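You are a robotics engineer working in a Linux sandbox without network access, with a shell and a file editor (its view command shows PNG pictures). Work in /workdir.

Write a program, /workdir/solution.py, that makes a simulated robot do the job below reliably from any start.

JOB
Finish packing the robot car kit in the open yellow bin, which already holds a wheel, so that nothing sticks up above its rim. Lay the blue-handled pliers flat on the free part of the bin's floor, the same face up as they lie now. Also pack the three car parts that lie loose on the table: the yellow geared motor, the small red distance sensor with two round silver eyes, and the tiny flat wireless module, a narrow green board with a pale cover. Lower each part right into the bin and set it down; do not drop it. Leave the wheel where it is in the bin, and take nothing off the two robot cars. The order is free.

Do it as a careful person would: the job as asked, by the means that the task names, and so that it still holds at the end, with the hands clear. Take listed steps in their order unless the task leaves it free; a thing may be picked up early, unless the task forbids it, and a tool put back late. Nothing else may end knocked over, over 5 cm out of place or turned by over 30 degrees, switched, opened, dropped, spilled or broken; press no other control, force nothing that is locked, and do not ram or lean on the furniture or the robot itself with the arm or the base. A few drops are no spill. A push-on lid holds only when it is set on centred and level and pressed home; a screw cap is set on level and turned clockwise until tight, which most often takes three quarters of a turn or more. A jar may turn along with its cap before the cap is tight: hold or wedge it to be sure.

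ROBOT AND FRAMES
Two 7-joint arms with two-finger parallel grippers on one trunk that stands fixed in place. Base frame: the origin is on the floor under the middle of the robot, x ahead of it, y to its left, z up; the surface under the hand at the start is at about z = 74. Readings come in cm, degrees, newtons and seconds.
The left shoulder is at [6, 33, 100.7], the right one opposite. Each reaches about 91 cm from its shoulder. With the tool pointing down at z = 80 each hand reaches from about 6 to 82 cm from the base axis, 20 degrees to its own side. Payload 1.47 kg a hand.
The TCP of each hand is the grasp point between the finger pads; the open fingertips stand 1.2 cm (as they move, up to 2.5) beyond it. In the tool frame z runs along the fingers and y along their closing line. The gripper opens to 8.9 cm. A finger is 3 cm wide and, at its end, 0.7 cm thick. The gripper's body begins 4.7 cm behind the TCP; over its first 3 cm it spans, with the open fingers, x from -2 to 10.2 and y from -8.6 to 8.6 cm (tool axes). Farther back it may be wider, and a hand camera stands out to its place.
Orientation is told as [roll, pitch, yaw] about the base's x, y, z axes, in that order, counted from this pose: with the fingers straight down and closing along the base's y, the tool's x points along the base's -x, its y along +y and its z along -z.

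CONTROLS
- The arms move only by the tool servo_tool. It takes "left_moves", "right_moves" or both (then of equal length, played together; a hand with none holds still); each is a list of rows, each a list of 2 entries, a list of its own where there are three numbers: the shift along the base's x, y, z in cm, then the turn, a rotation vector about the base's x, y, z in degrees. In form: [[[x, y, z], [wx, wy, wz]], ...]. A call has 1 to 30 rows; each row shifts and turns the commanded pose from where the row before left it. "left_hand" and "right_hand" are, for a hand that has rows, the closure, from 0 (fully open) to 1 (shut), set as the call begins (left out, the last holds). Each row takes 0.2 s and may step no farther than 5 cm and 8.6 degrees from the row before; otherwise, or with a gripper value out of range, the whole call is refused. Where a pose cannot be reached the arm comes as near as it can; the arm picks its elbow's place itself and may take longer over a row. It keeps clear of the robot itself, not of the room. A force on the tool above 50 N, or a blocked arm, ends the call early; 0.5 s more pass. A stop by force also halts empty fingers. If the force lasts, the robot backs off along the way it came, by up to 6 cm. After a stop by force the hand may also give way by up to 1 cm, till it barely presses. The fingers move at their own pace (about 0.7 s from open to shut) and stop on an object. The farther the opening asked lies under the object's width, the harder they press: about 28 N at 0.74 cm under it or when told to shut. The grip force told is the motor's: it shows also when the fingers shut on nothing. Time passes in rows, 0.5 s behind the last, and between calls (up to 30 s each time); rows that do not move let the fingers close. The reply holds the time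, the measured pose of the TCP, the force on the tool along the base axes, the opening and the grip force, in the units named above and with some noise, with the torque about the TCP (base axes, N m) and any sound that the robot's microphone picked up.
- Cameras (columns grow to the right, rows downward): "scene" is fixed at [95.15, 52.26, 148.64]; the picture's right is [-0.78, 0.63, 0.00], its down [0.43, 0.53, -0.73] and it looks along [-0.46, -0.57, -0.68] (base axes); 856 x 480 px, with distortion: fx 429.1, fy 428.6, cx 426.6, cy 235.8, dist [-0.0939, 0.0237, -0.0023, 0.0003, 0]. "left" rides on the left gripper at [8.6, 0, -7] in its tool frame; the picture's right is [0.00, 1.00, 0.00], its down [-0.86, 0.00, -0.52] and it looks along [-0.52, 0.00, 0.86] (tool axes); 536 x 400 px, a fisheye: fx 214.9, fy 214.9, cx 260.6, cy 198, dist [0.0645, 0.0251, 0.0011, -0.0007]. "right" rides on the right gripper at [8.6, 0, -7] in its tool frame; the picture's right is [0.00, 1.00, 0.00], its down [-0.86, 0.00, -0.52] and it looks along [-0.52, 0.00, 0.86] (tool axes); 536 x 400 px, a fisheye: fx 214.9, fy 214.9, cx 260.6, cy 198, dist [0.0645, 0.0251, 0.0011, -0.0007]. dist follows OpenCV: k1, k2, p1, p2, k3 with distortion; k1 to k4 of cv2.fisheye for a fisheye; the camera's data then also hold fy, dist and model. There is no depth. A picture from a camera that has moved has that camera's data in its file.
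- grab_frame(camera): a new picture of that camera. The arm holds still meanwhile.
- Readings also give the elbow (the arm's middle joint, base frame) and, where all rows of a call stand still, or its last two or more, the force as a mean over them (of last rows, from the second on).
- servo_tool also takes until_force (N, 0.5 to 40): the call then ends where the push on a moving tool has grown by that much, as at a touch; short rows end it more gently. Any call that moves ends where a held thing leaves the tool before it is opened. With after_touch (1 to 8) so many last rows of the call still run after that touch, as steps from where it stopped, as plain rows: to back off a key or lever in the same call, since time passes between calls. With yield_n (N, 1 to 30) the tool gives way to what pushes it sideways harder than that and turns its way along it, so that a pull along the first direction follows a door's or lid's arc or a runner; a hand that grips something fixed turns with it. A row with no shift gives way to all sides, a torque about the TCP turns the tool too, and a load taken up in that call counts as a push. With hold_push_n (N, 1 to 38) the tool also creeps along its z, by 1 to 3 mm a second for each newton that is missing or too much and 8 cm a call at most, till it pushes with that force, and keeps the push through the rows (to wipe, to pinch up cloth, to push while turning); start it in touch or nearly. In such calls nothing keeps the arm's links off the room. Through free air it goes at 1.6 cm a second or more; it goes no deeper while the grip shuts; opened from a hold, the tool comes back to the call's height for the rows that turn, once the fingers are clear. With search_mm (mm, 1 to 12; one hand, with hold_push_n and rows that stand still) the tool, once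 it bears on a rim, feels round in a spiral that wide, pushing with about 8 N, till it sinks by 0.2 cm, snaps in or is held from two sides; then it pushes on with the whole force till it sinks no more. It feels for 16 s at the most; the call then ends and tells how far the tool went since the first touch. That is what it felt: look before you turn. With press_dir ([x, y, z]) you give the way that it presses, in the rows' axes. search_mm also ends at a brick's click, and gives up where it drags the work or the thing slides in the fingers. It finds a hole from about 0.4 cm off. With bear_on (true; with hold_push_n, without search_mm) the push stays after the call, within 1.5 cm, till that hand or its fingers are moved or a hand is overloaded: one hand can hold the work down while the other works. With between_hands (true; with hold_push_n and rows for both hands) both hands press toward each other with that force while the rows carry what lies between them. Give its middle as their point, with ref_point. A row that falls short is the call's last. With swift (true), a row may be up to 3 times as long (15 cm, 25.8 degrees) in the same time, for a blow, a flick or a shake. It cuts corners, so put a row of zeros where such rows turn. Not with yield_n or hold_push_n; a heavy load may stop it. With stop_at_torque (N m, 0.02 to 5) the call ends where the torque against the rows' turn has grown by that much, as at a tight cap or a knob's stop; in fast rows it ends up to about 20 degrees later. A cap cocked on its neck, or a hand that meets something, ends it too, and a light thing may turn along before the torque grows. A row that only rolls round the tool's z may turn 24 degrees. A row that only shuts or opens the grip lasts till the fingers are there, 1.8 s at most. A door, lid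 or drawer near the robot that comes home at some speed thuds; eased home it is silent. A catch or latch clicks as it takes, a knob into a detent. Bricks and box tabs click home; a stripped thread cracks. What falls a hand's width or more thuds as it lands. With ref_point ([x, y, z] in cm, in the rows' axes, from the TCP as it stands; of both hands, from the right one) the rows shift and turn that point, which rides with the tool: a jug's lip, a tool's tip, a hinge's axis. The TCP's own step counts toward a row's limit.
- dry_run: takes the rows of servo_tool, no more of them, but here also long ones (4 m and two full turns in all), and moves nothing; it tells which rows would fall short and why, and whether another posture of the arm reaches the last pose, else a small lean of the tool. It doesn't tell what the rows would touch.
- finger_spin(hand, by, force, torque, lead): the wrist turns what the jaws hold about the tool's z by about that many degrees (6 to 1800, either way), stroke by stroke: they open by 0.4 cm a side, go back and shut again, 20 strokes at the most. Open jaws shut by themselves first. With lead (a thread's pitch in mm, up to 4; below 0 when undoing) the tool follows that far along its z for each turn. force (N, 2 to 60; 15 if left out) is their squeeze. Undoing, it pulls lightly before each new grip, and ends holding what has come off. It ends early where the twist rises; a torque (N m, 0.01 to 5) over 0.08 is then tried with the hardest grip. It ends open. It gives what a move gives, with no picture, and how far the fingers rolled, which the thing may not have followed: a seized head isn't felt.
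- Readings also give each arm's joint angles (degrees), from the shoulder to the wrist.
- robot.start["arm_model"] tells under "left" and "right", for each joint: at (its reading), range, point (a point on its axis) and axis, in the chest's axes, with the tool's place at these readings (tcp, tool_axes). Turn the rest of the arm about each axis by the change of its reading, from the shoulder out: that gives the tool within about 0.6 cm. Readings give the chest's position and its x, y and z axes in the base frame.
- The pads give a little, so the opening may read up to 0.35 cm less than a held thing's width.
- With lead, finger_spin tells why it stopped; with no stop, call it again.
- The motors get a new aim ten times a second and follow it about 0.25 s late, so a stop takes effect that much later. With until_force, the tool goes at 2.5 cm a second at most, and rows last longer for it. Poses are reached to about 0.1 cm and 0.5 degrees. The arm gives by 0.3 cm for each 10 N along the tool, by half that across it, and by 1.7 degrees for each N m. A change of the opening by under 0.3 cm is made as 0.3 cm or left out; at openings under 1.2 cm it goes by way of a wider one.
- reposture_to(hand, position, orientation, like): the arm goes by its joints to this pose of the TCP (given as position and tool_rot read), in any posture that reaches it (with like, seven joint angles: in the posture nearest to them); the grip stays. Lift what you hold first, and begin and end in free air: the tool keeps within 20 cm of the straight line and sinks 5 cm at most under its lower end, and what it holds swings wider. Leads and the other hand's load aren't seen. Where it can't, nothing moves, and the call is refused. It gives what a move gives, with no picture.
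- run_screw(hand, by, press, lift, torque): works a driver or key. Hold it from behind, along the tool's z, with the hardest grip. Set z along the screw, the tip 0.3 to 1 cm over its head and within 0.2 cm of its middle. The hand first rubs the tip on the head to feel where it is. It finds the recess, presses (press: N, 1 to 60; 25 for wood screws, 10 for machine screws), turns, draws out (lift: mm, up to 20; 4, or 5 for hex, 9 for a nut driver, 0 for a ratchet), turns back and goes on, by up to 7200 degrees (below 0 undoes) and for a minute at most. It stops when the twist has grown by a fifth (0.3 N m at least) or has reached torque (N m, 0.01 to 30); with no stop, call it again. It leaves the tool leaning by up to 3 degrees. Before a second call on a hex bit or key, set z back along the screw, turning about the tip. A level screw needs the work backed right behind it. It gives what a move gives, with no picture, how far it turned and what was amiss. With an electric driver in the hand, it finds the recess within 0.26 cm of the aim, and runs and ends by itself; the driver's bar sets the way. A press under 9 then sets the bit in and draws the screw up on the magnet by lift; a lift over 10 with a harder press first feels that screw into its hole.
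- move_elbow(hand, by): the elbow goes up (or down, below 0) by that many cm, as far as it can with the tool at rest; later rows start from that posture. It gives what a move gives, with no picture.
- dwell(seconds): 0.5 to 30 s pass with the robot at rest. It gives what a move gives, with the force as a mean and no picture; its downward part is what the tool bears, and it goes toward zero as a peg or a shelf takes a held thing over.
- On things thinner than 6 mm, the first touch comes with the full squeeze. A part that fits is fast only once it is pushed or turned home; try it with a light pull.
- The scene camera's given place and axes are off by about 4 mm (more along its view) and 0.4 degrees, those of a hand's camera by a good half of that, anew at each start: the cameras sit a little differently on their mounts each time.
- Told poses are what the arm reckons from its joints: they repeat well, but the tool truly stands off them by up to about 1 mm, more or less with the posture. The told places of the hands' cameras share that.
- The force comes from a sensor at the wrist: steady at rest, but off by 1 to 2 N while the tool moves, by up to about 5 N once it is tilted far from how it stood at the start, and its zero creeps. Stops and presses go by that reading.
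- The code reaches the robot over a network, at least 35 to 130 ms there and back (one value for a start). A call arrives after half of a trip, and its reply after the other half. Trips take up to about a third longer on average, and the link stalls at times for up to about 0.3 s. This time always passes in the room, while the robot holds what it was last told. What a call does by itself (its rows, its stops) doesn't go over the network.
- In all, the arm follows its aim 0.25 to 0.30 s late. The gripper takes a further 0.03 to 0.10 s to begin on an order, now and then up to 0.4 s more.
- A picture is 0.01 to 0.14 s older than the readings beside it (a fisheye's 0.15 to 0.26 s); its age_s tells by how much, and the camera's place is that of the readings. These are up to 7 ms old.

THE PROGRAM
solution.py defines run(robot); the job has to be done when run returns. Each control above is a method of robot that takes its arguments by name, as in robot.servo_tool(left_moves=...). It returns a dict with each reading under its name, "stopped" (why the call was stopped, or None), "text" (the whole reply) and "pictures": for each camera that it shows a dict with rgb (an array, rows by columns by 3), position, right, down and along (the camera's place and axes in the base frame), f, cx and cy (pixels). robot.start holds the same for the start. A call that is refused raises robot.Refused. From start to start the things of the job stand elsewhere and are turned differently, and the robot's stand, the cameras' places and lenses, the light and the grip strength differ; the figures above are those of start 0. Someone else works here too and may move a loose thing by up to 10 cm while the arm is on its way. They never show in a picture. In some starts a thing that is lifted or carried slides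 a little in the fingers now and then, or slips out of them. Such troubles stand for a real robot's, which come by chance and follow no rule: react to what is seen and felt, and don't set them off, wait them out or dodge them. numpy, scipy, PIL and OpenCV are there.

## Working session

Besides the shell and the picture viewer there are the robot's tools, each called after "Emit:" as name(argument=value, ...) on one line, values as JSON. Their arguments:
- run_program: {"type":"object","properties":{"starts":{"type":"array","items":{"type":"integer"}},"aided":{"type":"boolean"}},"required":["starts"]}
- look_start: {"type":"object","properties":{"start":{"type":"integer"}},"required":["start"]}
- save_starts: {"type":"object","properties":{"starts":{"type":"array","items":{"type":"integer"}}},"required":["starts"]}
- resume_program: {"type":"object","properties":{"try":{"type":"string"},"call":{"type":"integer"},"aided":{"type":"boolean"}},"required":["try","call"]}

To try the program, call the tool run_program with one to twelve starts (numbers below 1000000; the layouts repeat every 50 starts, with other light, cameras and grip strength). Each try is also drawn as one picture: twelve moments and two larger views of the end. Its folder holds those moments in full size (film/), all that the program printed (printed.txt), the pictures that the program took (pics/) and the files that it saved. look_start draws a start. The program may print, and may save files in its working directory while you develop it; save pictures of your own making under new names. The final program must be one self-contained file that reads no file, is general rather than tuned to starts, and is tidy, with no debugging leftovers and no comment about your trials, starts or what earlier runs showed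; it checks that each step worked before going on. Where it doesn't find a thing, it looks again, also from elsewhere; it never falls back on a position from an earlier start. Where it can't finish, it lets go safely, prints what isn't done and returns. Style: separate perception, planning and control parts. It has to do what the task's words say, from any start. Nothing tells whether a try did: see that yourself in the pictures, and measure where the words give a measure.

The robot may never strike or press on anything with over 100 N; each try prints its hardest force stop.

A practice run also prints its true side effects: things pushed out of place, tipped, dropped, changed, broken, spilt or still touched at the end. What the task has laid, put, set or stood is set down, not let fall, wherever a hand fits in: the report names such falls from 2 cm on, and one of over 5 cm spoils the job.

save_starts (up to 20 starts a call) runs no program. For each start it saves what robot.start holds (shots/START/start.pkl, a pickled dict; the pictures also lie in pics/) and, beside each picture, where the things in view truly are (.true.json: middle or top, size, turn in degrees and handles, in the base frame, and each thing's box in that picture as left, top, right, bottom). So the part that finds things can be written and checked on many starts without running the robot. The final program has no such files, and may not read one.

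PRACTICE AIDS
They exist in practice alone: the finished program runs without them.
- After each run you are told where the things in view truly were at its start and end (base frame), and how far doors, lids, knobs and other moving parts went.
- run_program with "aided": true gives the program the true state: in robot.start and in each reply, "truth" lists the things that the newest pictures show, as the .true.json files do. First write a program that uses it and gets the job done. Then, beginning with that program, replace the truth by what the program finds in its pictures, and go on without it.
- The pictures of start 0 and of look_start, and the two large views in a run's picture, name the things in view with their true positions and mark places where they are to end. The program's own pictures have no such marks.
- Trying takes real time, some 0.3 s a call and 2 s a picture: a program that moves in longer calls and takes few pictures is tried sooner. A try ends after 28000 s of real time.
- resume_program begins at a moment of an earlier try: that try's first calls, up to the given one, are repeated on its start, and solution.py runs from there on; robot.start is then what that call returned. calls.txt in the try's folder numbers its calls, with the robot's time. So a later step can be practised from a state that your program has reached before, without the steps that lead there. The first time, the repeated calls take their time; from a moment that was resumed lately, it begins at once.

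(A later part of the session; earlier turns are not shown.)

```bash
cd /workdir && cat src/h_control.py
```

```text
# ======================================================================================================
# Control
# ======================================================================================================

class Setback(Exception):
    """A step did not work out and has to be tried afresh."""


class Link:
    """The robot and its newest readings."""

    def __init__(self, robot):
        self.robot = robot
        self.readings = robot.start

    def call(self, control, **arguments):
        try:
            self.readings = getattr(self.robot, control)(**arguments)
        except self.robot.Refused as refusal:
            raise Setback(f"{control} was refused: {refusal}") from refusal
        return self.readings["stopped"]


class Arm:
    """One arm with its gripper, its camera and what it holds."""
    STILL = [[0.0, 0.0, 0.0], [0.0, 0.0, 0.0]]

    def __init__(self, link, name):
        self.link, self.name = link, name
        self.kinematics = Kinematics(link.robot.start, name)
        self.camera = Camera(link.robot.start["pictures"][name], self.pose)
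        self.side = np.sign(self.kinematics.shoulder[1])
        self.load = None

    def reading(self, key):
        return np.array(self.link.readings[f"{self.name}_{key}"], float)

    @property
    def pose(self):
        return Pose(self.reading("position"), tool_axes(*self.reading("tool_rot")[::-1]))

    @property
    def joints(self):
        return np.radians(self.reading("joint angles"))

    @property
    def opening(self):
        return float(np.clip(self.reading("grip_width"), 0.0, FULL_OPENING))

    @property
    def points(self):
        return self.load.points if self.load else hand_points(round(self.opening, 1))

    def call(self, control, **arguments):
        """Use a control and make sure that the load is still there afterwards."""
        stopped = self.link.call(control, **arguments)
        if self.load and stopped:
            self.link.call("dwell", seconds=0.8)
        if self.load and self.opening < 0.25:
            self.load = None
            raise Setback("it slipped out of the fingers")
        return stopped

    def servo(self, rows, **options):
        for first in range(0, len(rows), 30):
            stopped = self.call("servo_tool", **{f"{self.name}_moves": rows[first:first + 30]}, **options)
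            if stopped:
                return stopped
        return None

    def follow(self, poses, **options):
        """Go through closely spaced poses; tells why the move was cut short, if it was."""
        rows = [[(b.position - a.position).tolist(), Rotation.from_matrix(b.axes @ a.axes.T).as_rotvec(degrees=True).tolist()]
                for a, b in zip([self.pose] + poses, poses)]
        return self.servo(rows, **options)

    def travel(self, poses, **options):
        """Go through closely spaced poses and check that the tool got to the last."""
        stopped = self.follow(poses, **options)
        if not stopped and not alike(self.pose, poses[-1], 0.25, 1.2) and alike(self.pose, poses[-1], 3.0, 15.0):
            stopped = self.follow(blend(self.pose, poses[-1], 1.0), **options)
        if stopped or not alike(self.pose, poses[-1], 0.5, 2.5):
            raise Setback(stopped or "the tool did not get to its pose")

    def move(self, pose, spacing=3.5, **options):
        self.travel(blend(self.pose, pose, spacing), **options)

    def swing(self, pose):
        """Go to a pose high above the table by the joints, ending with the elbow up."""
        joints = self.kinematics.solve(pose)
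        if joints is None:
            raise Setback("a pose is out of reach")
        stopped = self.call("reposture_to", hand=self.name, position=pose.position.tolist(),
                            orientation=tool_angles(pose.axes)[::-1].tolist(), like=np.degrees(joints).tolist())
        if stopped:
            raise Setback(stopped)

    def set_opening(self, opening):
        self.servo([self.STILL] * 2, **{f"{self.name}_hand": float(np.clip(1 - opening / FULL_OPENING, 0, 1))})

    def release(self, play):
        """Open the fingers by a little and return where that leaves the thing."""
        sighting, self.load = self.load.sighting(self.pose), None
        self.set_opening(self.opening + play)
        return sighting

    def feel_down(self, depth, force):
        """Creep down until something is touched; tells whether it was."""
        return self.servo([[[0.0, 0.0, -0.08], [0.0, 0.0, 0.0]]] * int(np.ceil(depth / 0.08)), until_force=force) is not None

    def picture(self):
        self.call("dwell", seconds=0.5)
        return self.link.robot.grab_frame(camera=self.name)["pictures"][self.name], self.pose, self.opening

    def look(self):
        return View(self.camera, *self.picture())

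    def parking(self):
        return Pose(np.array([28.0, 45.0 * self.side, SAFE_Z + 10]), tool_axes(120 * self.side))


class Team:
    """Both arms. One at a time works over the table while the other waits at the side."""

    def __init__(self, robot):
        link = Link(robot)
        self.arms = {name: Arm(link, name) for name in ("left", "right")}
        self.active = None
        self.scene = None

    def rise(self, arm):
        """Take the hand up to where it can swing freely."""
        if lowest(arm.pose, arm.points) < SAFE_Z - 0.6:
            top = self.scene and way_up(arm.kinematics, self.scene.obstacle_field(), arm.pose, arm.points, SAFE_Z)
            arm.move(top or at_height(arm.pose, arm.points, SAFE_Z))

    def park(self, arm):
        if not alike(arm.pose, arm.parking(), 2.0):
            self.rise(arm)
            arm.swing(arm.parking())

    def bring(self, arm, pose, opening):
        """Bring an empty hand to a pose high above the table."""
        for other in self.arms.values():
            if other is not arm:
                self.park(other)
        self.active = arm
        self.rise(arm)
        if abs(arm.opening - opening) > 0.3:
            arm.set_opening(opening)
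        arm.swing(pose)

    def picture_from(self, arm, place, tilts):
        """A picture with the camera high above the table, or None where the arm cannot get there."""
        pose = viewpoint(arm.kinematics, arm.camera.mount, np.r_[place[:2], TABLE_Z], tilts)
        if pose is None:
            return None
        try:
            self.bring(arm, pose, FULL_OPENING)
        except Setback:
            return None
        return arm.picture()

    def low_picture_from(self, arm, place):
        """A slanting picture from low over the table, or None where there is no room for that."""
        poses = low_viewpoint(arm.kinematics, arm.camera.mount, self.scene.obstacle_field(), np.r_[place[:2], TABLE_Z])
        if poses is None:
            return None
        try:
            self.bring(arm, poses[0], NARROW_OPENING)
            arm.move(poses[1])
        except Setback:
            return None
        return arm.picture()

    def nearest_arm(self, place):
        return min(self.arms.values(), key=lambda arm: np.linalg.norm(place - arm.kinematics.shoulder) - 8 * (arm is self.active))


class Scout:
    """Takes the pictures and keeps the scene up to date."""
    SEEN = 0.48
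    SURE = 0.7

    def __init__(self, team):
        self.team = team
        self.matchers = {kind: Matcher(kind) for kind in KINDS}
        self.mistakes = {kind: [] for kind in KINDS}
        self.last_place = {}
        self.scene = None

    def sweep(self, arm):
        """Pictures of this arm's half of the table."""
        for x, y in ((42, 37), (63, 37), (84, 37), (84, 12), (63, 12), (42, 12)):
            picture = self.team.picture_from(arm, [x, y * arm.side], (15, 0, 31) if x < 50 else (31, 40))
            if picture is not None:
                yield picture

    def survey(self):
        """Calibrate the cameras, find the bin and the things, and map the free room."""
        arms = self.team.arms.values()
        first = {arm: (arm.link.robot.start["pictures"][arm.name], arm.pose, arm.opening) for arm in arms}
        views = []
        for arm in arms:
            pictures = [first[arm], *self.sweep(arm)]
            arm.camera.calibrate([picture for picture, _, _ in pictures])
            views += [View(arm.camera, *picture) for picture in pictures]
        bin_pose = find_bin(views)
        if bin_pose is None:
            raise Setback("the bin is not to be seen")
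        self.scene = self.team.scene = Scene(bin_pose, find_wheel(views, bin_pose))
        for kind in KINDS:
            self.spot(kind, views)
        for view in views:
            self.map(view)

    def spot(self, kind, views, expected=None):
        """Note the best sighting of a thing on the table in the views and return its score."""
        matcher = self.matchers[kind]

        def allowed(place):
            return (not self.scene.in_bin(place) and (not expected or np.linalg.norm(place - expected.position) < matcher.STRAYS)
                    and all(np.linalg.norm(place - wrong) > 3.5 for wrong in self.mistakes[kind]))

        found = matcher.search(views, allowed, expected)
        if not found or found[0].score < self.SEEN:
            return 0.0
        self.scene.loose[kind] = replace(found[0], kind=kind)
        self.last_place[kind] = found[0].pose.position
        return found[0].score

    def map(self, view):
        in_sight = [sighting for kind, sighting in self.scene.loose.items() if self.matchers[kind].scores(view, [sighting.pose])[0][0] > 0.4]
        self.scene.clutter.carve(view, in_sight, self.scene.bin_pose)

    def look_around(self, place):
        """Views from above and about a place, one at a time."""
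        arm = self.team.nearest_arm(place)
        axes = turn(bearing(place - arm.kinematics.shoulder))
        for offset in ((0, 0), (6, 9), (6, -9), (-10, 8), (-10, -8), (12, 0)):
            picture = self.team.picture_from(arm, place + axes @ [*offset, 0], (31, 45, 15, 0))
            if picture is not None:
                view = View(arm.camera, *picture)
                self.map(view)
                yield view

    def look_low(self, places):
        """Views from low over those of the places where there is room, one at a time."""
        for place in places:
            arm = self.team.nearest_arm(place)
            picture = self.team.low_picture_from(arm, place)
            if picture is not None:
                view = View(arm.camera, *picture)
                self.map(view)
                yield view

    def look_closely(self, place):
        """Low views of a place from the sides that face the robot."""
        axes = turn(bearing(place - self.team.nearest_arm(place).kinematics.shoulder))
        return self.look_low(place + axes @ [*offset, 0] for offset in ((-15, 0), (-11, 8), (-11, -8), (-9, 0), (-5, 5), (-5, -5)))

    def look_under(self):
        """Low views of the edges of the tall clutter, which may hide something."""
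        places = lattice(steps(40, -40, 10), steps(50, 80, 10), [TABLE_Z])[:, [1, 0, 2]]
        return self.look_low(places[self.scene.clutter.distances(self.scene.bin_pose)(places + [14, 0, 8]) < 1.0])

    def search(self, kind):
        """Look for a thing: about the place where it was last, all over the table, and under the clutter's edges."""
        self.matchers[kind] = Matcher(kind)
        views = []
        if kind in self.last_place:
            views += itertools.islice(self.look_around(self.last_place[kind]), 2)
            if self.spot(kind, views) > self.SURE:
                return
        for arm in sorted(self.team.arms.values(), key=lambda arm: arm is not self.team.active):
            views += [View(arm.camera, *picture) for picture in self.sweep(arm)]
            if self.spot(kind, views) > self.SURE:
                return
        if kind in self.scene.loose:
            return
        views = list(self.look_under())
        if not self.spot(kind, views) and kind is MODULE:
            self.matchers[kind] = ShadeMatcher()
            self.spot(kind, views)
        if kind not in self.scene.loose:
            raise Setback("it is not to be seen")

    def measure_bin(self, view, carried):
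        """Measure the bin afresh from a view just above it."""
        pose = refit_bin(view, self.scene.bin_pose, carried)
        if pose is None:
            raise Setback("the bin is not where it was")
        self.scene.bin_pose = pose

    def confirm(self, kind):
        """Look into the bin for a thing just set down."""
        bin_pose = self.scene.bin_pose
        for y in (-4, 4):
            self.team.picture_from(self.team.active, bin_pose.apply([0, y, 36]), (31, 15, 0))


class Packer:
    """Handles one thing at a time: picks it up, carries it and sets it down."""
    TRIES = 6

    def __init__(self, team, scout):
        self.team, self.scout, self.scene = team, scout, scout.scene

    def plan(self, kind, shunned):
        """Plan a pick, looking at the thing's surroundings from more sides while they seem tight."""
        chains = {name: arm.kinematics for name, arm in self.team.arms.items()}
        place = self.scene.loose[kind].pose.position
        from_above, from_low = self.scout.look_around(place), self.scout.look_closely(place)
        for views, bearable in ((from_above, 1.2), (from_above, 1.2), (from_low, 4.0), (from_low, 4.0), ((), np.inf)):
            plan = plan_pick(self.scene, self.scene.loose[kind], chains, self.team.active.name, shunned)
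            if plan is not None and plan.strain + (plan.target is None) * REGRASP_COST <= bearable:
                return plan
            list(itertools.islice(views, 3))
        raise Setback("there is no room for the hand at it")

    def close_in(self, arm, plan):
        """Bring the hand to the stand-off and return the thing's pose as seen from there."""
        grasp, kind = plan.grasp, plan.grasp.kind
        expected = self.scene.loose[kind].pose
        self.team.bring(arm, plan.entry, grasp.opening)
        arm.move(grasp.approach(expected)[0])
        view = arm.look()
        del self.scene.loose[kind]
        if not self.scout.spot(kind, [view], expected):
            raise Setback("it is no longer there")
        self.scout.map(view)
        thing = self.scene.loose[kind].pose
        if not alike(thing, expected, 1.5, 15.0):
            raise Setback("it lies otherwise than thought")
        if grasp_room(grasp, thing, self.scene.obstacle_field(kind)) < 0.1:
            raise Setback("the hand has no room there")
        return thing

    def pinch(self, arm, grasp, thing):
        """Go down until the fingertips touch the surface, then close on the thing and lift it a little."""
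        approach, hover, tool = grasp.approach(thing), grasp.hover(thing), grasp.tool_pose(thing)
        try:
            arm.move(approach[0])
            arm.travel(through([arm.pose, approach[-1], hover], 0.5), until_force=5.0)
            touched = arm.feel_down(hover.position[2] - tool.position[2] + 1.0, 2.5)
            if not touched or arm.pose.position[2] > tool.position[2] + 0.3:
                raise Setback("the fingertips did not meet the surface where it should be")
            growth = (tip_reach(grasp.site.width) - tip_reach(grasp.opening)) * -tool.axes[2, 2]
            arm.servo([[[0.0, 0.0, 0.1 + max(growth, 0.0)], [0.0, 0.0, 0.0]]])
            arm.set_opening(0.0)
            if abs(arm.opening - grasp.site.width) > 0.55:
                raise Setback(f"the fingers closed to {arm.opening:.1f} cm")
        except Setback:
            arm.set_opening(max(grasp.opening, arm.opening + RELEASE_PLAY))
            arm.travel(through([arm.pose, arm.pose.shifted(UP * LAST_DESCENT), approach[0]], 1.0))
            raise
        load = grasp.load(thing)
        held = arm.pose.inverse() @ tool @ load.held
        arm.load = replace(load, held=held.shifted([0, -held.apply(grasp.site.point)[1], 0]), width=arm.opening)
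        del self.scene.loose[grasp.kind]
        raised = arm.pose.shifted(UP * 0.4)
        arm.travel(through([arm.pose, raised, lift_off(self.scene.obstacle_field(), grasp, arm.load, raised)], 1.0))

    def carry(self, arm, goal):
        poses = plan_carry(self.scene, arm.kinematics, arm.load, arm.pose, arm.joints, goal)
        if poses is not None:
            arm.travel(poses)
            return
        top = way_up(arm.kinematics, self.scene.obstacle_field(), goal, arm.points, SAFE_Z)
        if top is None:
            raise Setback("there is no clear way to carry it")
        self.team.rise(arm)
        arm.swing(top)
        arm.travel(through([arm.pose, arm.load.cradled(top), top, goal]) if arm.load.site.free_side else blend(arm.pose, goal, 3.0))

    def lower(self, arm, pose, depth):
        """Lower the load until it bears on something. If that is not near the pose, take it up again."""
        start = arm.pose
        touched = (arm.follow(blend(start, pose.shifted(UP * 1.2), 0.5), until_force=5.0)
                   or arm.feel_down(1.2 + depth, 3.0))
        if touched and arm.pose.position[2] < pose.position[2] + 1.3:
            return True
        arm.move(start, 2.0)
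        return False

    def stow(self, arm, plan):
        """Carry the load into the bin, set it down and take the hand out."""
        self.carry(arm, over_bin(self.scene.bin_pose @ plan.target, arm.points))
        shunned = []
        for _ in range(3):
            self.scout.measure_bin(arm.look(), arm.load.sighting(arm.pose))
            target = plan_set_down(self.scene, arm.kinematics, arm.load, arm.pose, plan.level, shunned)
            if target is None:
                break
            pose = self.scene.bin_pose @ target
            if not alike(arm.pose, over_bin(pose, arm.points), 3.0, 20.0):
                self.carry(arm, over_bin(pose, arm.points))
            arm.move(over_bin(pose, arm.points))
            if self.lower(arm, pose, plan.level + 0.8):
                sighting = arm.release(RELEASE_PLAY)
                self.scene.packed[sighting.kind] = self.scene.bin_pose.inverse() @ sighting.pose
                arm.move(over_bin(arm.pose, arm.points), 1.0)
                return
            shunned.append(target)
        raise Setback("it could not be set down in the bin")

    def put_on_table(self, arm, tool):
        """Set the load down at an open place near the given tool pose, where it can be taken anew."""
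        pose = open_place(self.scene, arm.kinematics, arm.load, tool)
        if pose is None:
            raise Setback("there is no open place for it")
        self.carry(arm, pose.shifted(UP * 4.0))
        if not self.lower(arm, pose, 1.2):
            raise Setback("it did not come to rest on the table")
        sighting = arm.release(2.0)
        self.scene.loose[sighting.kind] = sighting
        arm.move(arm.pose.shifted(UP * 0.5 - arm.pose.axes[:, 2] * STAND_OFF), 2.0)

    def let_go(self, arm, tool):
        """Get rid of the load without letting it fall: on the open table, else on whatever is below."""
        try:
            self.put_on_table(arm, tool)
        except Setback:
            if arm.load:
                start = arm.pose
                arm.follow(blend(start, at_height(start, arm.points, TABLE_Z - 1.0), 0.3), until_force=3.0)
                arm.release(RELEASE_PLAY)
                arm.move(start, 2.0)

    def attempt(self, kind, shunned):
        """One go at a thing. It ends in the bin, or at a better place on the table."""
        if kind not in self.scene.loose:
            self.scout.search(kind)
        plan = self.plan(kind, shunned)
        arm = self.team.arms[plan.hand]
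        thing = self.close_in(arm, plan)
        tool = plan.grasp.tool_pose(thing)
        try:
            self.pinch(arm, plan.grasp, thing)
            if plan.target is None:
                self.put_on_table(arm, tool)
            else:
                self.stow(arm, plan)
                self.scout.confirm(kind)
        except Setback:
            shunned.append(plan.grasp)
            self.scene.loose.pop(kind, None)
            self.scout.last_place[kind] = arm.pose.position
            if arm.load:
                self.let_go(arm, tool)
            raise

    def pack(self, kind):
        shunned = []
        for _ in range(self.TRIES):
            try:
                self.attempt(kind, shunned)
            except Setback as setback:
                print(f"{kind.name}: {setback}")
                if "not to be seen" in str(setback) or "no room for" in str(setback):
                    return
            if kind in self.scene.packed:
                return


def run(robot):
    team = Team(robot)
    scout = Scout(team)
    scout.survey()
    packer = Packer(team, scout)
    for kind in KINDS:
        packer.pack(kind)
    team.park(team.active)
```

```bash
cd /workdir && cat src/c_view.py src/d_match.py
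```

```text
# ======================================================================================================
# Perception
# ======================================================================================================

def sample(image, pixels):
    """Bilinear values of an image at any array of pixel places."""
    flat = np.ascontiguousarray(pixels, np.float32).reshape(-1, 2)
    count = len(flat)
    grid = np.zeros((-(-count // 1024) * 1024, 2), np.float32)
    grid[:count] = flat
    values = cv2.remap(image, grid.reshape(-1, 1024, 2), None, cv2.INTER_LINEAR, borderMode=cv2.BORDER_CONSTANT)
    return values.reshape((-1,) + image.shape[2:])[:count].reshape(pixels.shape[:-1] + image.shape[2:])


def disc(radius):
    return (np.hypot(*np.mgrid[-radius:radius + 1, -radius:radius + 1]) < radius + 0.5).astype(np.uint8)


class Camera:
    """A hand's fisheye camera: its lens and its mount in the tool frame."""

    def __init__(self, picture, tool):
        self.focal = np.array([picture["f"], picture["fy"]])
        self.centre = np.array([picture["cx"], picture["cy"]])
        self.lens = np.array(picture["dist"], float)
        self.mount = tool.inverse() @ self.told_pose(picture)
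        height, width = picture["rgb"].shape[:2]
        self.size = (height, width)
        across = (np.stack(np.meshgrid(np.arange(width), np.arange(height)), -1) - self.centre) / self.focal
        bent = np.linalg.norm(across, axis=-1) + 1e-9
        table = np.linspace(0, 1.6, 400)
        angle = np.interp(bent, self.bend(table), table)
        self.rays = np.dstack([across * (np.sin(angle) / bent)[..., None], np.cos(angle)])
        self.usable = (bent < 1.2) & (across[..., 1] < 0.57)

    @staticmethod
    def told_pose(picture):
        return Pose(np.array(picture["position"], float),
                    np.array([picture["right"], picture["down"], picture["along"]], float).T)

    def bend(self, angle):
        return angle * np.polyval(np.r_[self.lens[::-1], 1.0], angle * angle)

    def pixels(self, local):
        """Pixel places of points given in the camera's frame."""
        radius = np.hypot(local[..., 0], local[..., 1]) + 1e-9
        scale = self.bend(np.minimum(np.arctan2(radius, local[..., 2]), 1.6)) / radius
        return local[..., :2] * scale[..., None] * self.focal + self.centre

    def tool_pixels(self, points, offset=0.0):
        return self.pixels(self.mount.inverse().apply(points) - offset)

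    def calibrate(self, pictures):
        """Find how far the camera sits off its told place, from the outline of the open fingertips."""
        brightest = np.max([picture["rgb"] for picture in pictures], axis=0).mean(2).astype(np.float32)
        bright = cv2.GaussianBlur(np.minimum(brightest, np.percentile(brightest[self.usable], 15)), (0, 0), 0.8)
        tip, inner = tip_reach(FULL_OPENING), FULL_OPENING / 2
        edges = [([1.5, inner + 0.2, tip], [1.5, inner + 0.6, tip]),
                 ([-1.2, inner, tip - 0.1], [1.0, inner, tip - 0.1]),
                 ([-1.5, inner, tip - 2.4], [-1.5, inner, tip - 0.6])]
        points, normals = [], []
        for side, (a, b) in itertools.product((1, -1), edges):
            line = np.linspace(a, b, 8) * [1, side, 1]
            run = np.gradient(self.tool_pixels(line), axis=0)
            points.append(line)
            normals.append(side * run[:, ::-1] * [1, -1] / np.linalg.norm(run, axis=1, keepdims=True))
        points, normals = np.vstack(points), np.vstack(normals)

        def contrast(offsets, reach):
            pixels = self.tool_pixels(points, offsets[..., None, :])
            return (sample(bright, pixels + reach * normals) - sample(bright, pixels - reach * normals)).mean(-1)

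        offset = np.zeros(3)
        for span, reach in ((0.8, 2.0), (0.16, 1.2), (0.04, 1.2)):
            offsets = offset + lattice(*[np.linspace(-span, span, 17)] * 3)
            offset = offsets[np.argmax(contrast(offsets, reach))]
        self.mount = self.mount.shifted(self.mount.axes @ offset)


class View:
    """One picture with its camera's pose, its colours relative to the table's and its bare-table mask."""

    def __init__(self, camera, picture, tool, opening):
        self.camera = camera
        self.tool = tool
        self.pose = Pose(tool.apply(camera.mount.position), camera.told_pose(picture).axes)
        self.rays = (camera.rays @ self.pose.axes.T).astype(np.float32)
        self.fingers = self.covered([camera.tool_pixels(part) for part in finger_parts(opening)], 1)
        self.visible = camera.usable & ~self.fingers
        logs = np.log(cv2.GaussianBlur(picture["rgb"].astype(np.float32), (0, 0), 0.6) + 10.0)
        light = logs @ np.float32([0.3, 0.5, 0.2])
        colour = np.dstack([light, logs[..., 0] - logs[..., 1], logs[..., 2] - logs[..., 1]])
        slope = np.hypot(*np.gradient(cv2.GaussianBlur(light, (0, 0), 0.9)))
        table = self.table_pixels(colour, slope)
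        self.colour = colour - np.median(colour[table], axis=0)
        self.bare = self.bare_table(slope, table)
        self.layers = np.dstack([self.colour, self.visible * (1 + self.bare)]).astype(np.float32)

    def covered(self, outlines, margin):
        """The mask of the hulls of sets of pixel places, widened by a margin."""
        mask = np.zeros(self.camera.size, np.uint8)
        for outline in outlines:
            cv2.fillConvexPoly(mask, cv2.convexHull(outline.round().astype(np.int32)), 1)
        return cv2.dilate(mask, disc(margin)) > 0

    def patch(self, sighting, margin):
        return self.covered([self.pixels(sighting.pose.apply(sighting.kind.points(20.0)))], margin)

    def table_pixels(self, colour, slope):
        """The bright, smooth and nearly grey pixels below the horizon: mostly the table's top."""
        grey = self.visible & (self.rays[..., 2] < -0.3) & (np.abs(colour[..., 1:]).max(2) < 0.3)
        if grey.sum() < 500:
            return self.visible
        lit = grey & (colour[..., 0] > np.percentile(colour[grey][:, 0], 90) - 0.35)
        return lit & (slope <= np.percentile(slope[lit], 80))

    def bare_table(self, slope, table):
        """Large grey regions without edges or lines; soft shadows count as table."""
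        light = self.colour[..., 0]
        tint = np.abs(cv2.GaussianBlur(self.colour, (0, 0), 1.2)[..., 1:]).max(2)
        detail = np.abs(cv2.GaussianBlur(light, (0, 0), 0.8) - cv2.GaussianBlur(light, (0, 0), 1.6))
        smooth = detail < max(0.008, 5.0 * np.median(detail[table])) * (1 - np.minimum(light, 0))
        plain = self.visible & smooth & (slope < 0.045) & (tint < 0.08) & (light > -1.2)
        plain = cv2.morphologyEx(plain.astype(np.uint8), cv2.MORPH_OPEN, np.ones((3, 3), np.uint8))
        count, labels, stats, _ = cv2.connectedComponentsWithStats(plain, connectivity=4)
        area = stats[:, cv2.CC_STAT_AREA]
        level = np.bincount(labels.ravel(), light.ravel(), count) / np.maximum(area, 1)
        keep = (area > 500) & (level > -0.6)
        keep[0] = False
        return keep[labels]

    def evenly_lit(self):
        """The layers with each pixel's light taken against that of its neighbourhood."""
        light = self.colour[..., 0]
        ground = cv2.medianBlur(np.clip(200 + 60 * light, 0, 255).astype(np.uint8), 31).astype(np.float32)
        return np.dstack([1.3 * (light - (cv2.GaussianBlur(ground, (0, 0), 2) - 200) / 60), self.layers[..., 1:]])

    def pixels(self, points):
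        return self.camera.pixels((points - self.pose.position) @ self.pose.axes)

    def ground(self, mask, height=0.0):
        """Where the rays of the masked pixels meet the level that high above the table."""
        rays = self.rays[mask]
        length = (TABLE_Z + height - self.pose.position[2]) / np.minimum(rays[:, 2], -1e-3)
        return self.pose.position + rays * length[:, None]


def ramp(value, low, high):
    return np.clip((value - low) / (high - low), 0.0, 1.0)


def likeness(name, colour):
    """How well colours (light, red minus green, blue minus green; logs, relative to the ground) fit a name."""
    light, red, blue = colour[..., 0], colour[..., 1], colour[..., 2]
    if name == "blue":
        return ramp(blue - red, 0.12, 0.55) * ramp(blue, 0.05, 0.2)
    if name == "yellow":
        return ramp(-blue, 0.3, 1.1) * ramp(red, 0.6, 0.4)
    if name == "red":
        return ramp(red, 0.08, 0.45) * ramp(blue, -0.45, -0.2)
    if name == "green":
        return ramp(-red, 0.04, 0.35) * ramp(blue, 0.05, -0.08) * ramp(light, 0.0, -0.3)
    grey = ramp(np.maximum(np.abs(red), np.abs(blue)), 0.45, 0.12)
    if name == "dark":
        return ramp(light, -0.1, -0.7) * (0.3 + 0.7 * grey)
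    if name == "metal":
        return grey
    if name == "white":
        return grey * ramp(light, -0.2, 0.2)
    return grey * ramp(light, -0.6, -0.1)


@dataclass
class Sighting:
    kind: Kind
    pose: Pose
    score: float


class Matcher:
    """Finds one kind of thing by laying its outline, as each camera would see it, over the pictures."""
    WITNESSES = 2
    STRAYS = 16.0

    def __init__(self, kind):
        self.kind = kind
        self.outlines = {}

    def layers(self, view):
        return view.layers

    def outline(self, direction):
        """The points seen along a direction in the thing's frame, by colour, with a rim and a halo around them."""
        key = tuple(np.round(6 * direction / np.linalg.norm(direction)).astype(int))
        if key not in self.outlines:
            self.outlines[key] = self.cast(np.array(key) / np.linalg.norm(key) + [1e-4, 2e-4, 3e-4])
        return self.outlines[key]

    def cast(self, direction):
        kind = self.kind
        first = np.array([1.0, 0, 0]) - direction * direction[0]
        first /= np.linalg.norm(first)
        plane = np.array([first, np.cross(direction, first)])
        spans = np.abs(kind.points(20.0) @ plane.T).max(0) + 1.8
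        across = [steps(-span, span, kind.grain) for span in spans]
        origins = lattice(*across) @ plane
        depths = []
        for part in kind.blocks:
            start, run = part.pose.inverse().apply(origins), direction @ part.pose.axes
            ends = np.array([(-part.half - start) / run, (part.half - start) / run])
            enter, leave = ends.min(0).max(1), ends.max(0).min(1)
            depths.append(np.where(enter < leave, enter, np.inf))
        depth, colours = np.min(depths, axis=0), np.array([part.colour for part in kind.blocks])[np.argmin(depths, axis=0)]
        hit = np.isfinite(depth)
        apart = ndimage.distance_transform_edt(~hit.reshape(len(across[0]), -1)).ravel() * kind.grain
        surface = origins + np.where(hit, depth, 0)[:, None] * direction
        groups = {"rim": surface[~hit & (apart < 3.1 * kind.grain)], "halo": surface[apart > 1.3][apart[apart > 1.3] < 1.7][::3]}
        groups.update({name: surface[hit & (colours == name)] for name in sorted(set(colours[hit]))})
        return {name: points for name, points in groups.items() if len(points) > 3}

    def scores(self, view, poses, on_table=True, thinning=1):
        """The fit (0 to 1) of nearly alike poses in one view, and the share of the thing that is in sight."""
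        groups = self.outline((poses[0].position - view.pose.position) @ poses[0].axes)
        groups = {name: points[::thinning if len(points) > 12 * thinning else 1] for name, points in groups.items()}
        points = np.vstack(list(groups.values())) @ np.array([pose.axes.T for pose in poses])
        values = sample(self.layers(view), view.pixels(points + np.array([pose.position for pose in poses])[:, None]))
        ends = np.cumsum([len(group) for group in groups.values()])
        parts = dict(zip(groups, np.split(values, ends[:-1], axis=1)))
        weight = (parts["rim"][..., 3] > 0.99) * (likeness("metal", parts["rim"]) + 0.01) + 1e-6
        ground = (parts["rim"][..., 0] * weight).sum(1) / weight.sum(1)
        total = np.zeros(len(poses)) if self.kind.key_colour in groups else np.full(len(poses), -3.0)
        count = 0.0
        for name, part in parts.items():
            colour = part[..., :3] - np.outer(ground, [1, 0, 0])[:, None]
            seen, bare = part[..., 3] > 0.99, np.maximum(part[..., 3] - 1, 0)
            if name == "halo":
                fit = 0.12 + 0.88 * bare if on_table else 1 - likeness(self.kind.key_colour, colour)
            elif name == "rim":
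                fit = (1 - likeness(self.kind.key_colour, colour)) * (likeness("pale", colour) if on_table else 1)
            else:
                fit = likeness(name, colour) * (1 - 0.9 * bare)
            power = {"rim": 2.0, "halo": 0.7, "metal": 0.7}.get(name, 1.0)
            total += power * np.log(((fit * seen).sum(1) + 0.3) / (seen.sum(1) + 1.0))
            count += power
        in_sight = (values[:, ends[1]:, 3] > 0.99).mean(1)
        return np.exp(total / count) * ramp(in_sight, 0.1, 0.55), in_sight

    def seeds(self, view):
        """Where on the table patches of the thing's own colour and about its size are seen."""
        kind = self.kind
        mask = (likeness(kind.key_colour, self.layers(view)) > 0.45) & view.visible & (view.rays[..., 2] < -0.3)
        count, labels, stats, _ = cv2.connectedComponentsWithStats(mask.astype(np.uint8))
        if count < 2:
            return []
        places = view.ground(mask, -kind.points(20.0)[:, 2].min())
        sizes = stats[1:, cv2.CC_STAT_AREA]
        middles = np.array([np.bincount(labels[mask], axis)[1:] for axis in places.T]).T / sizes[:, None]
        ranges = np.linalg.norm(middles - view.pose.position, axis=1)
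        areas = sizes * (ranges / view.camera.focal[0]) ** 2
        return middles[(areas > kind.key_area[0]) & (areas < kind.key_area[1]) & (ranges < 48) & (sizes > 5)]

    def guess(self, view, seed, floor):
        """The best coarse pose in each way of lying that puts the thing's own colour on the seed."""
        kind = self.kind
        shifts = lattice(*[np.array([-2.5, 0, 2.5]) * kind.grain] * 2, [0])
        found = []
        for roll in kind.rolls:
            level = kind.resting(0, 0, 0, roll, floor)
            best = (0.0, None)
            for yaw in range(0, 360, 10 if kind is PLIERS else 20):
                axes = turn(yaw) @ level.axes
                poses = [Pose((seed - axes @ key + shift) * [1, 1, 0] + level.position, axes)
                         for key in kind.key_points for shift in shifts]
                scores = self.scores(view, poses, floor == TABLE_Z, thinning=5)[0]
                if scores.max() > best[0]:
                    best = (scores.max(), poses[int(np.argmax(scores))])
            found.append(Sighting(kind, best[1], best[0]))
        return found

    def joint_scores(self, views, poses, on_table=True):
        return np.mean([self.scores(view, poses, on_table)[0] for view in views], axis=0)

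    def best_views(self, views, pose, on_table=True):
        """The views that bear a pose out best, among those that have it in sight."""
        rated = []
        for view in views:
            if np.linalg.norm(view.pose.position - pose.position) < 50:
                (score,), (seen,) = self.scores(view, [pose], on_table, thinning=2)
                if seen > 0.55:
                    rated.append((score * (0.7 + 0.3 * seen), view))
        return [view for _, view in sorted(rated, key=lambda item: -item[0])[:self.WITNESSES]]

    def refine(self, views, pose, on_table=True):
        """Shift and turn a pose on its level until it fits the views best."""
        moves = lattice([0, -1, 1], [0, -1, 1], [0, -1, 1])
        swing = np.degrees(1.5 / self.kind.points(20.0)[:, 0].max())
        for step in (0.3, 0.15, 0.07, 0.03):
            for _ in range(6):
                poses = [Pose(pose.position + [x, y, 0], turn(swing * yaw) @ pose.axes) for x, y, yaw in moves * step]
                scores = self.joint_scores(views, poses, on_table)
                pose = poses[int(np.argmax(scores))]
                if np.argmax(scores) == 0:
                    break
        return Sighting(self.kind, pose, float(scores.max()))

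    def search(self, views, allowed, expected=None, floor=TABLE_Z):
        """Sightings at allowed places, best first. An expected pose is tried even where its colour does not show."""
        on_table = floor == TABLE_Z
        guesses = [guess for view in views for seed in self.seeds(view) if allowed(seed)
                   for guess in self.guess(view, seed, floor) if guess.score > 0.3]
        guesses += [Sighting(self.kind, expected, 1.0)] if expected else []
        found, tried = [], []
        for guess in sorted(guesses, key=lambda item: -item.score):
            if len(tried) >= 12 or any(alike(guess.pose, other) for other in tried):
                continue
            tried.append(guess.pose)
            chosen = self.best_views(views, guess.pose, on_table)
            if len(chosen) >= min(len(views), self.WITNESSES - 1):
                found.append(self.refine(chosen, guess.pose, on_table))
        return sorted(found, key=lambda item: -item.score)


class ShadeMatcher(Matcher):
    """Finds the module in deep shade, where only its pattern of dark, pale and dark is left to see.

    Other things show that pattern too, so more views have to agree on a pose.
    """
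    WITNESSES = 4
    STRAYS = 2.5

    def __init__(self):
        blocks = [replace(part, colour="pale" if part.colour == "white" else "dark") for part in MODULE.blocks]
        super().__init__(replace(MODULE, blocks=blocks, key_colour="dark", key_points=[(-1.35, 0, 0)], key_area=(0.4, 4.0)))

    def layers(self, view):
        return view.evenly_lit
```

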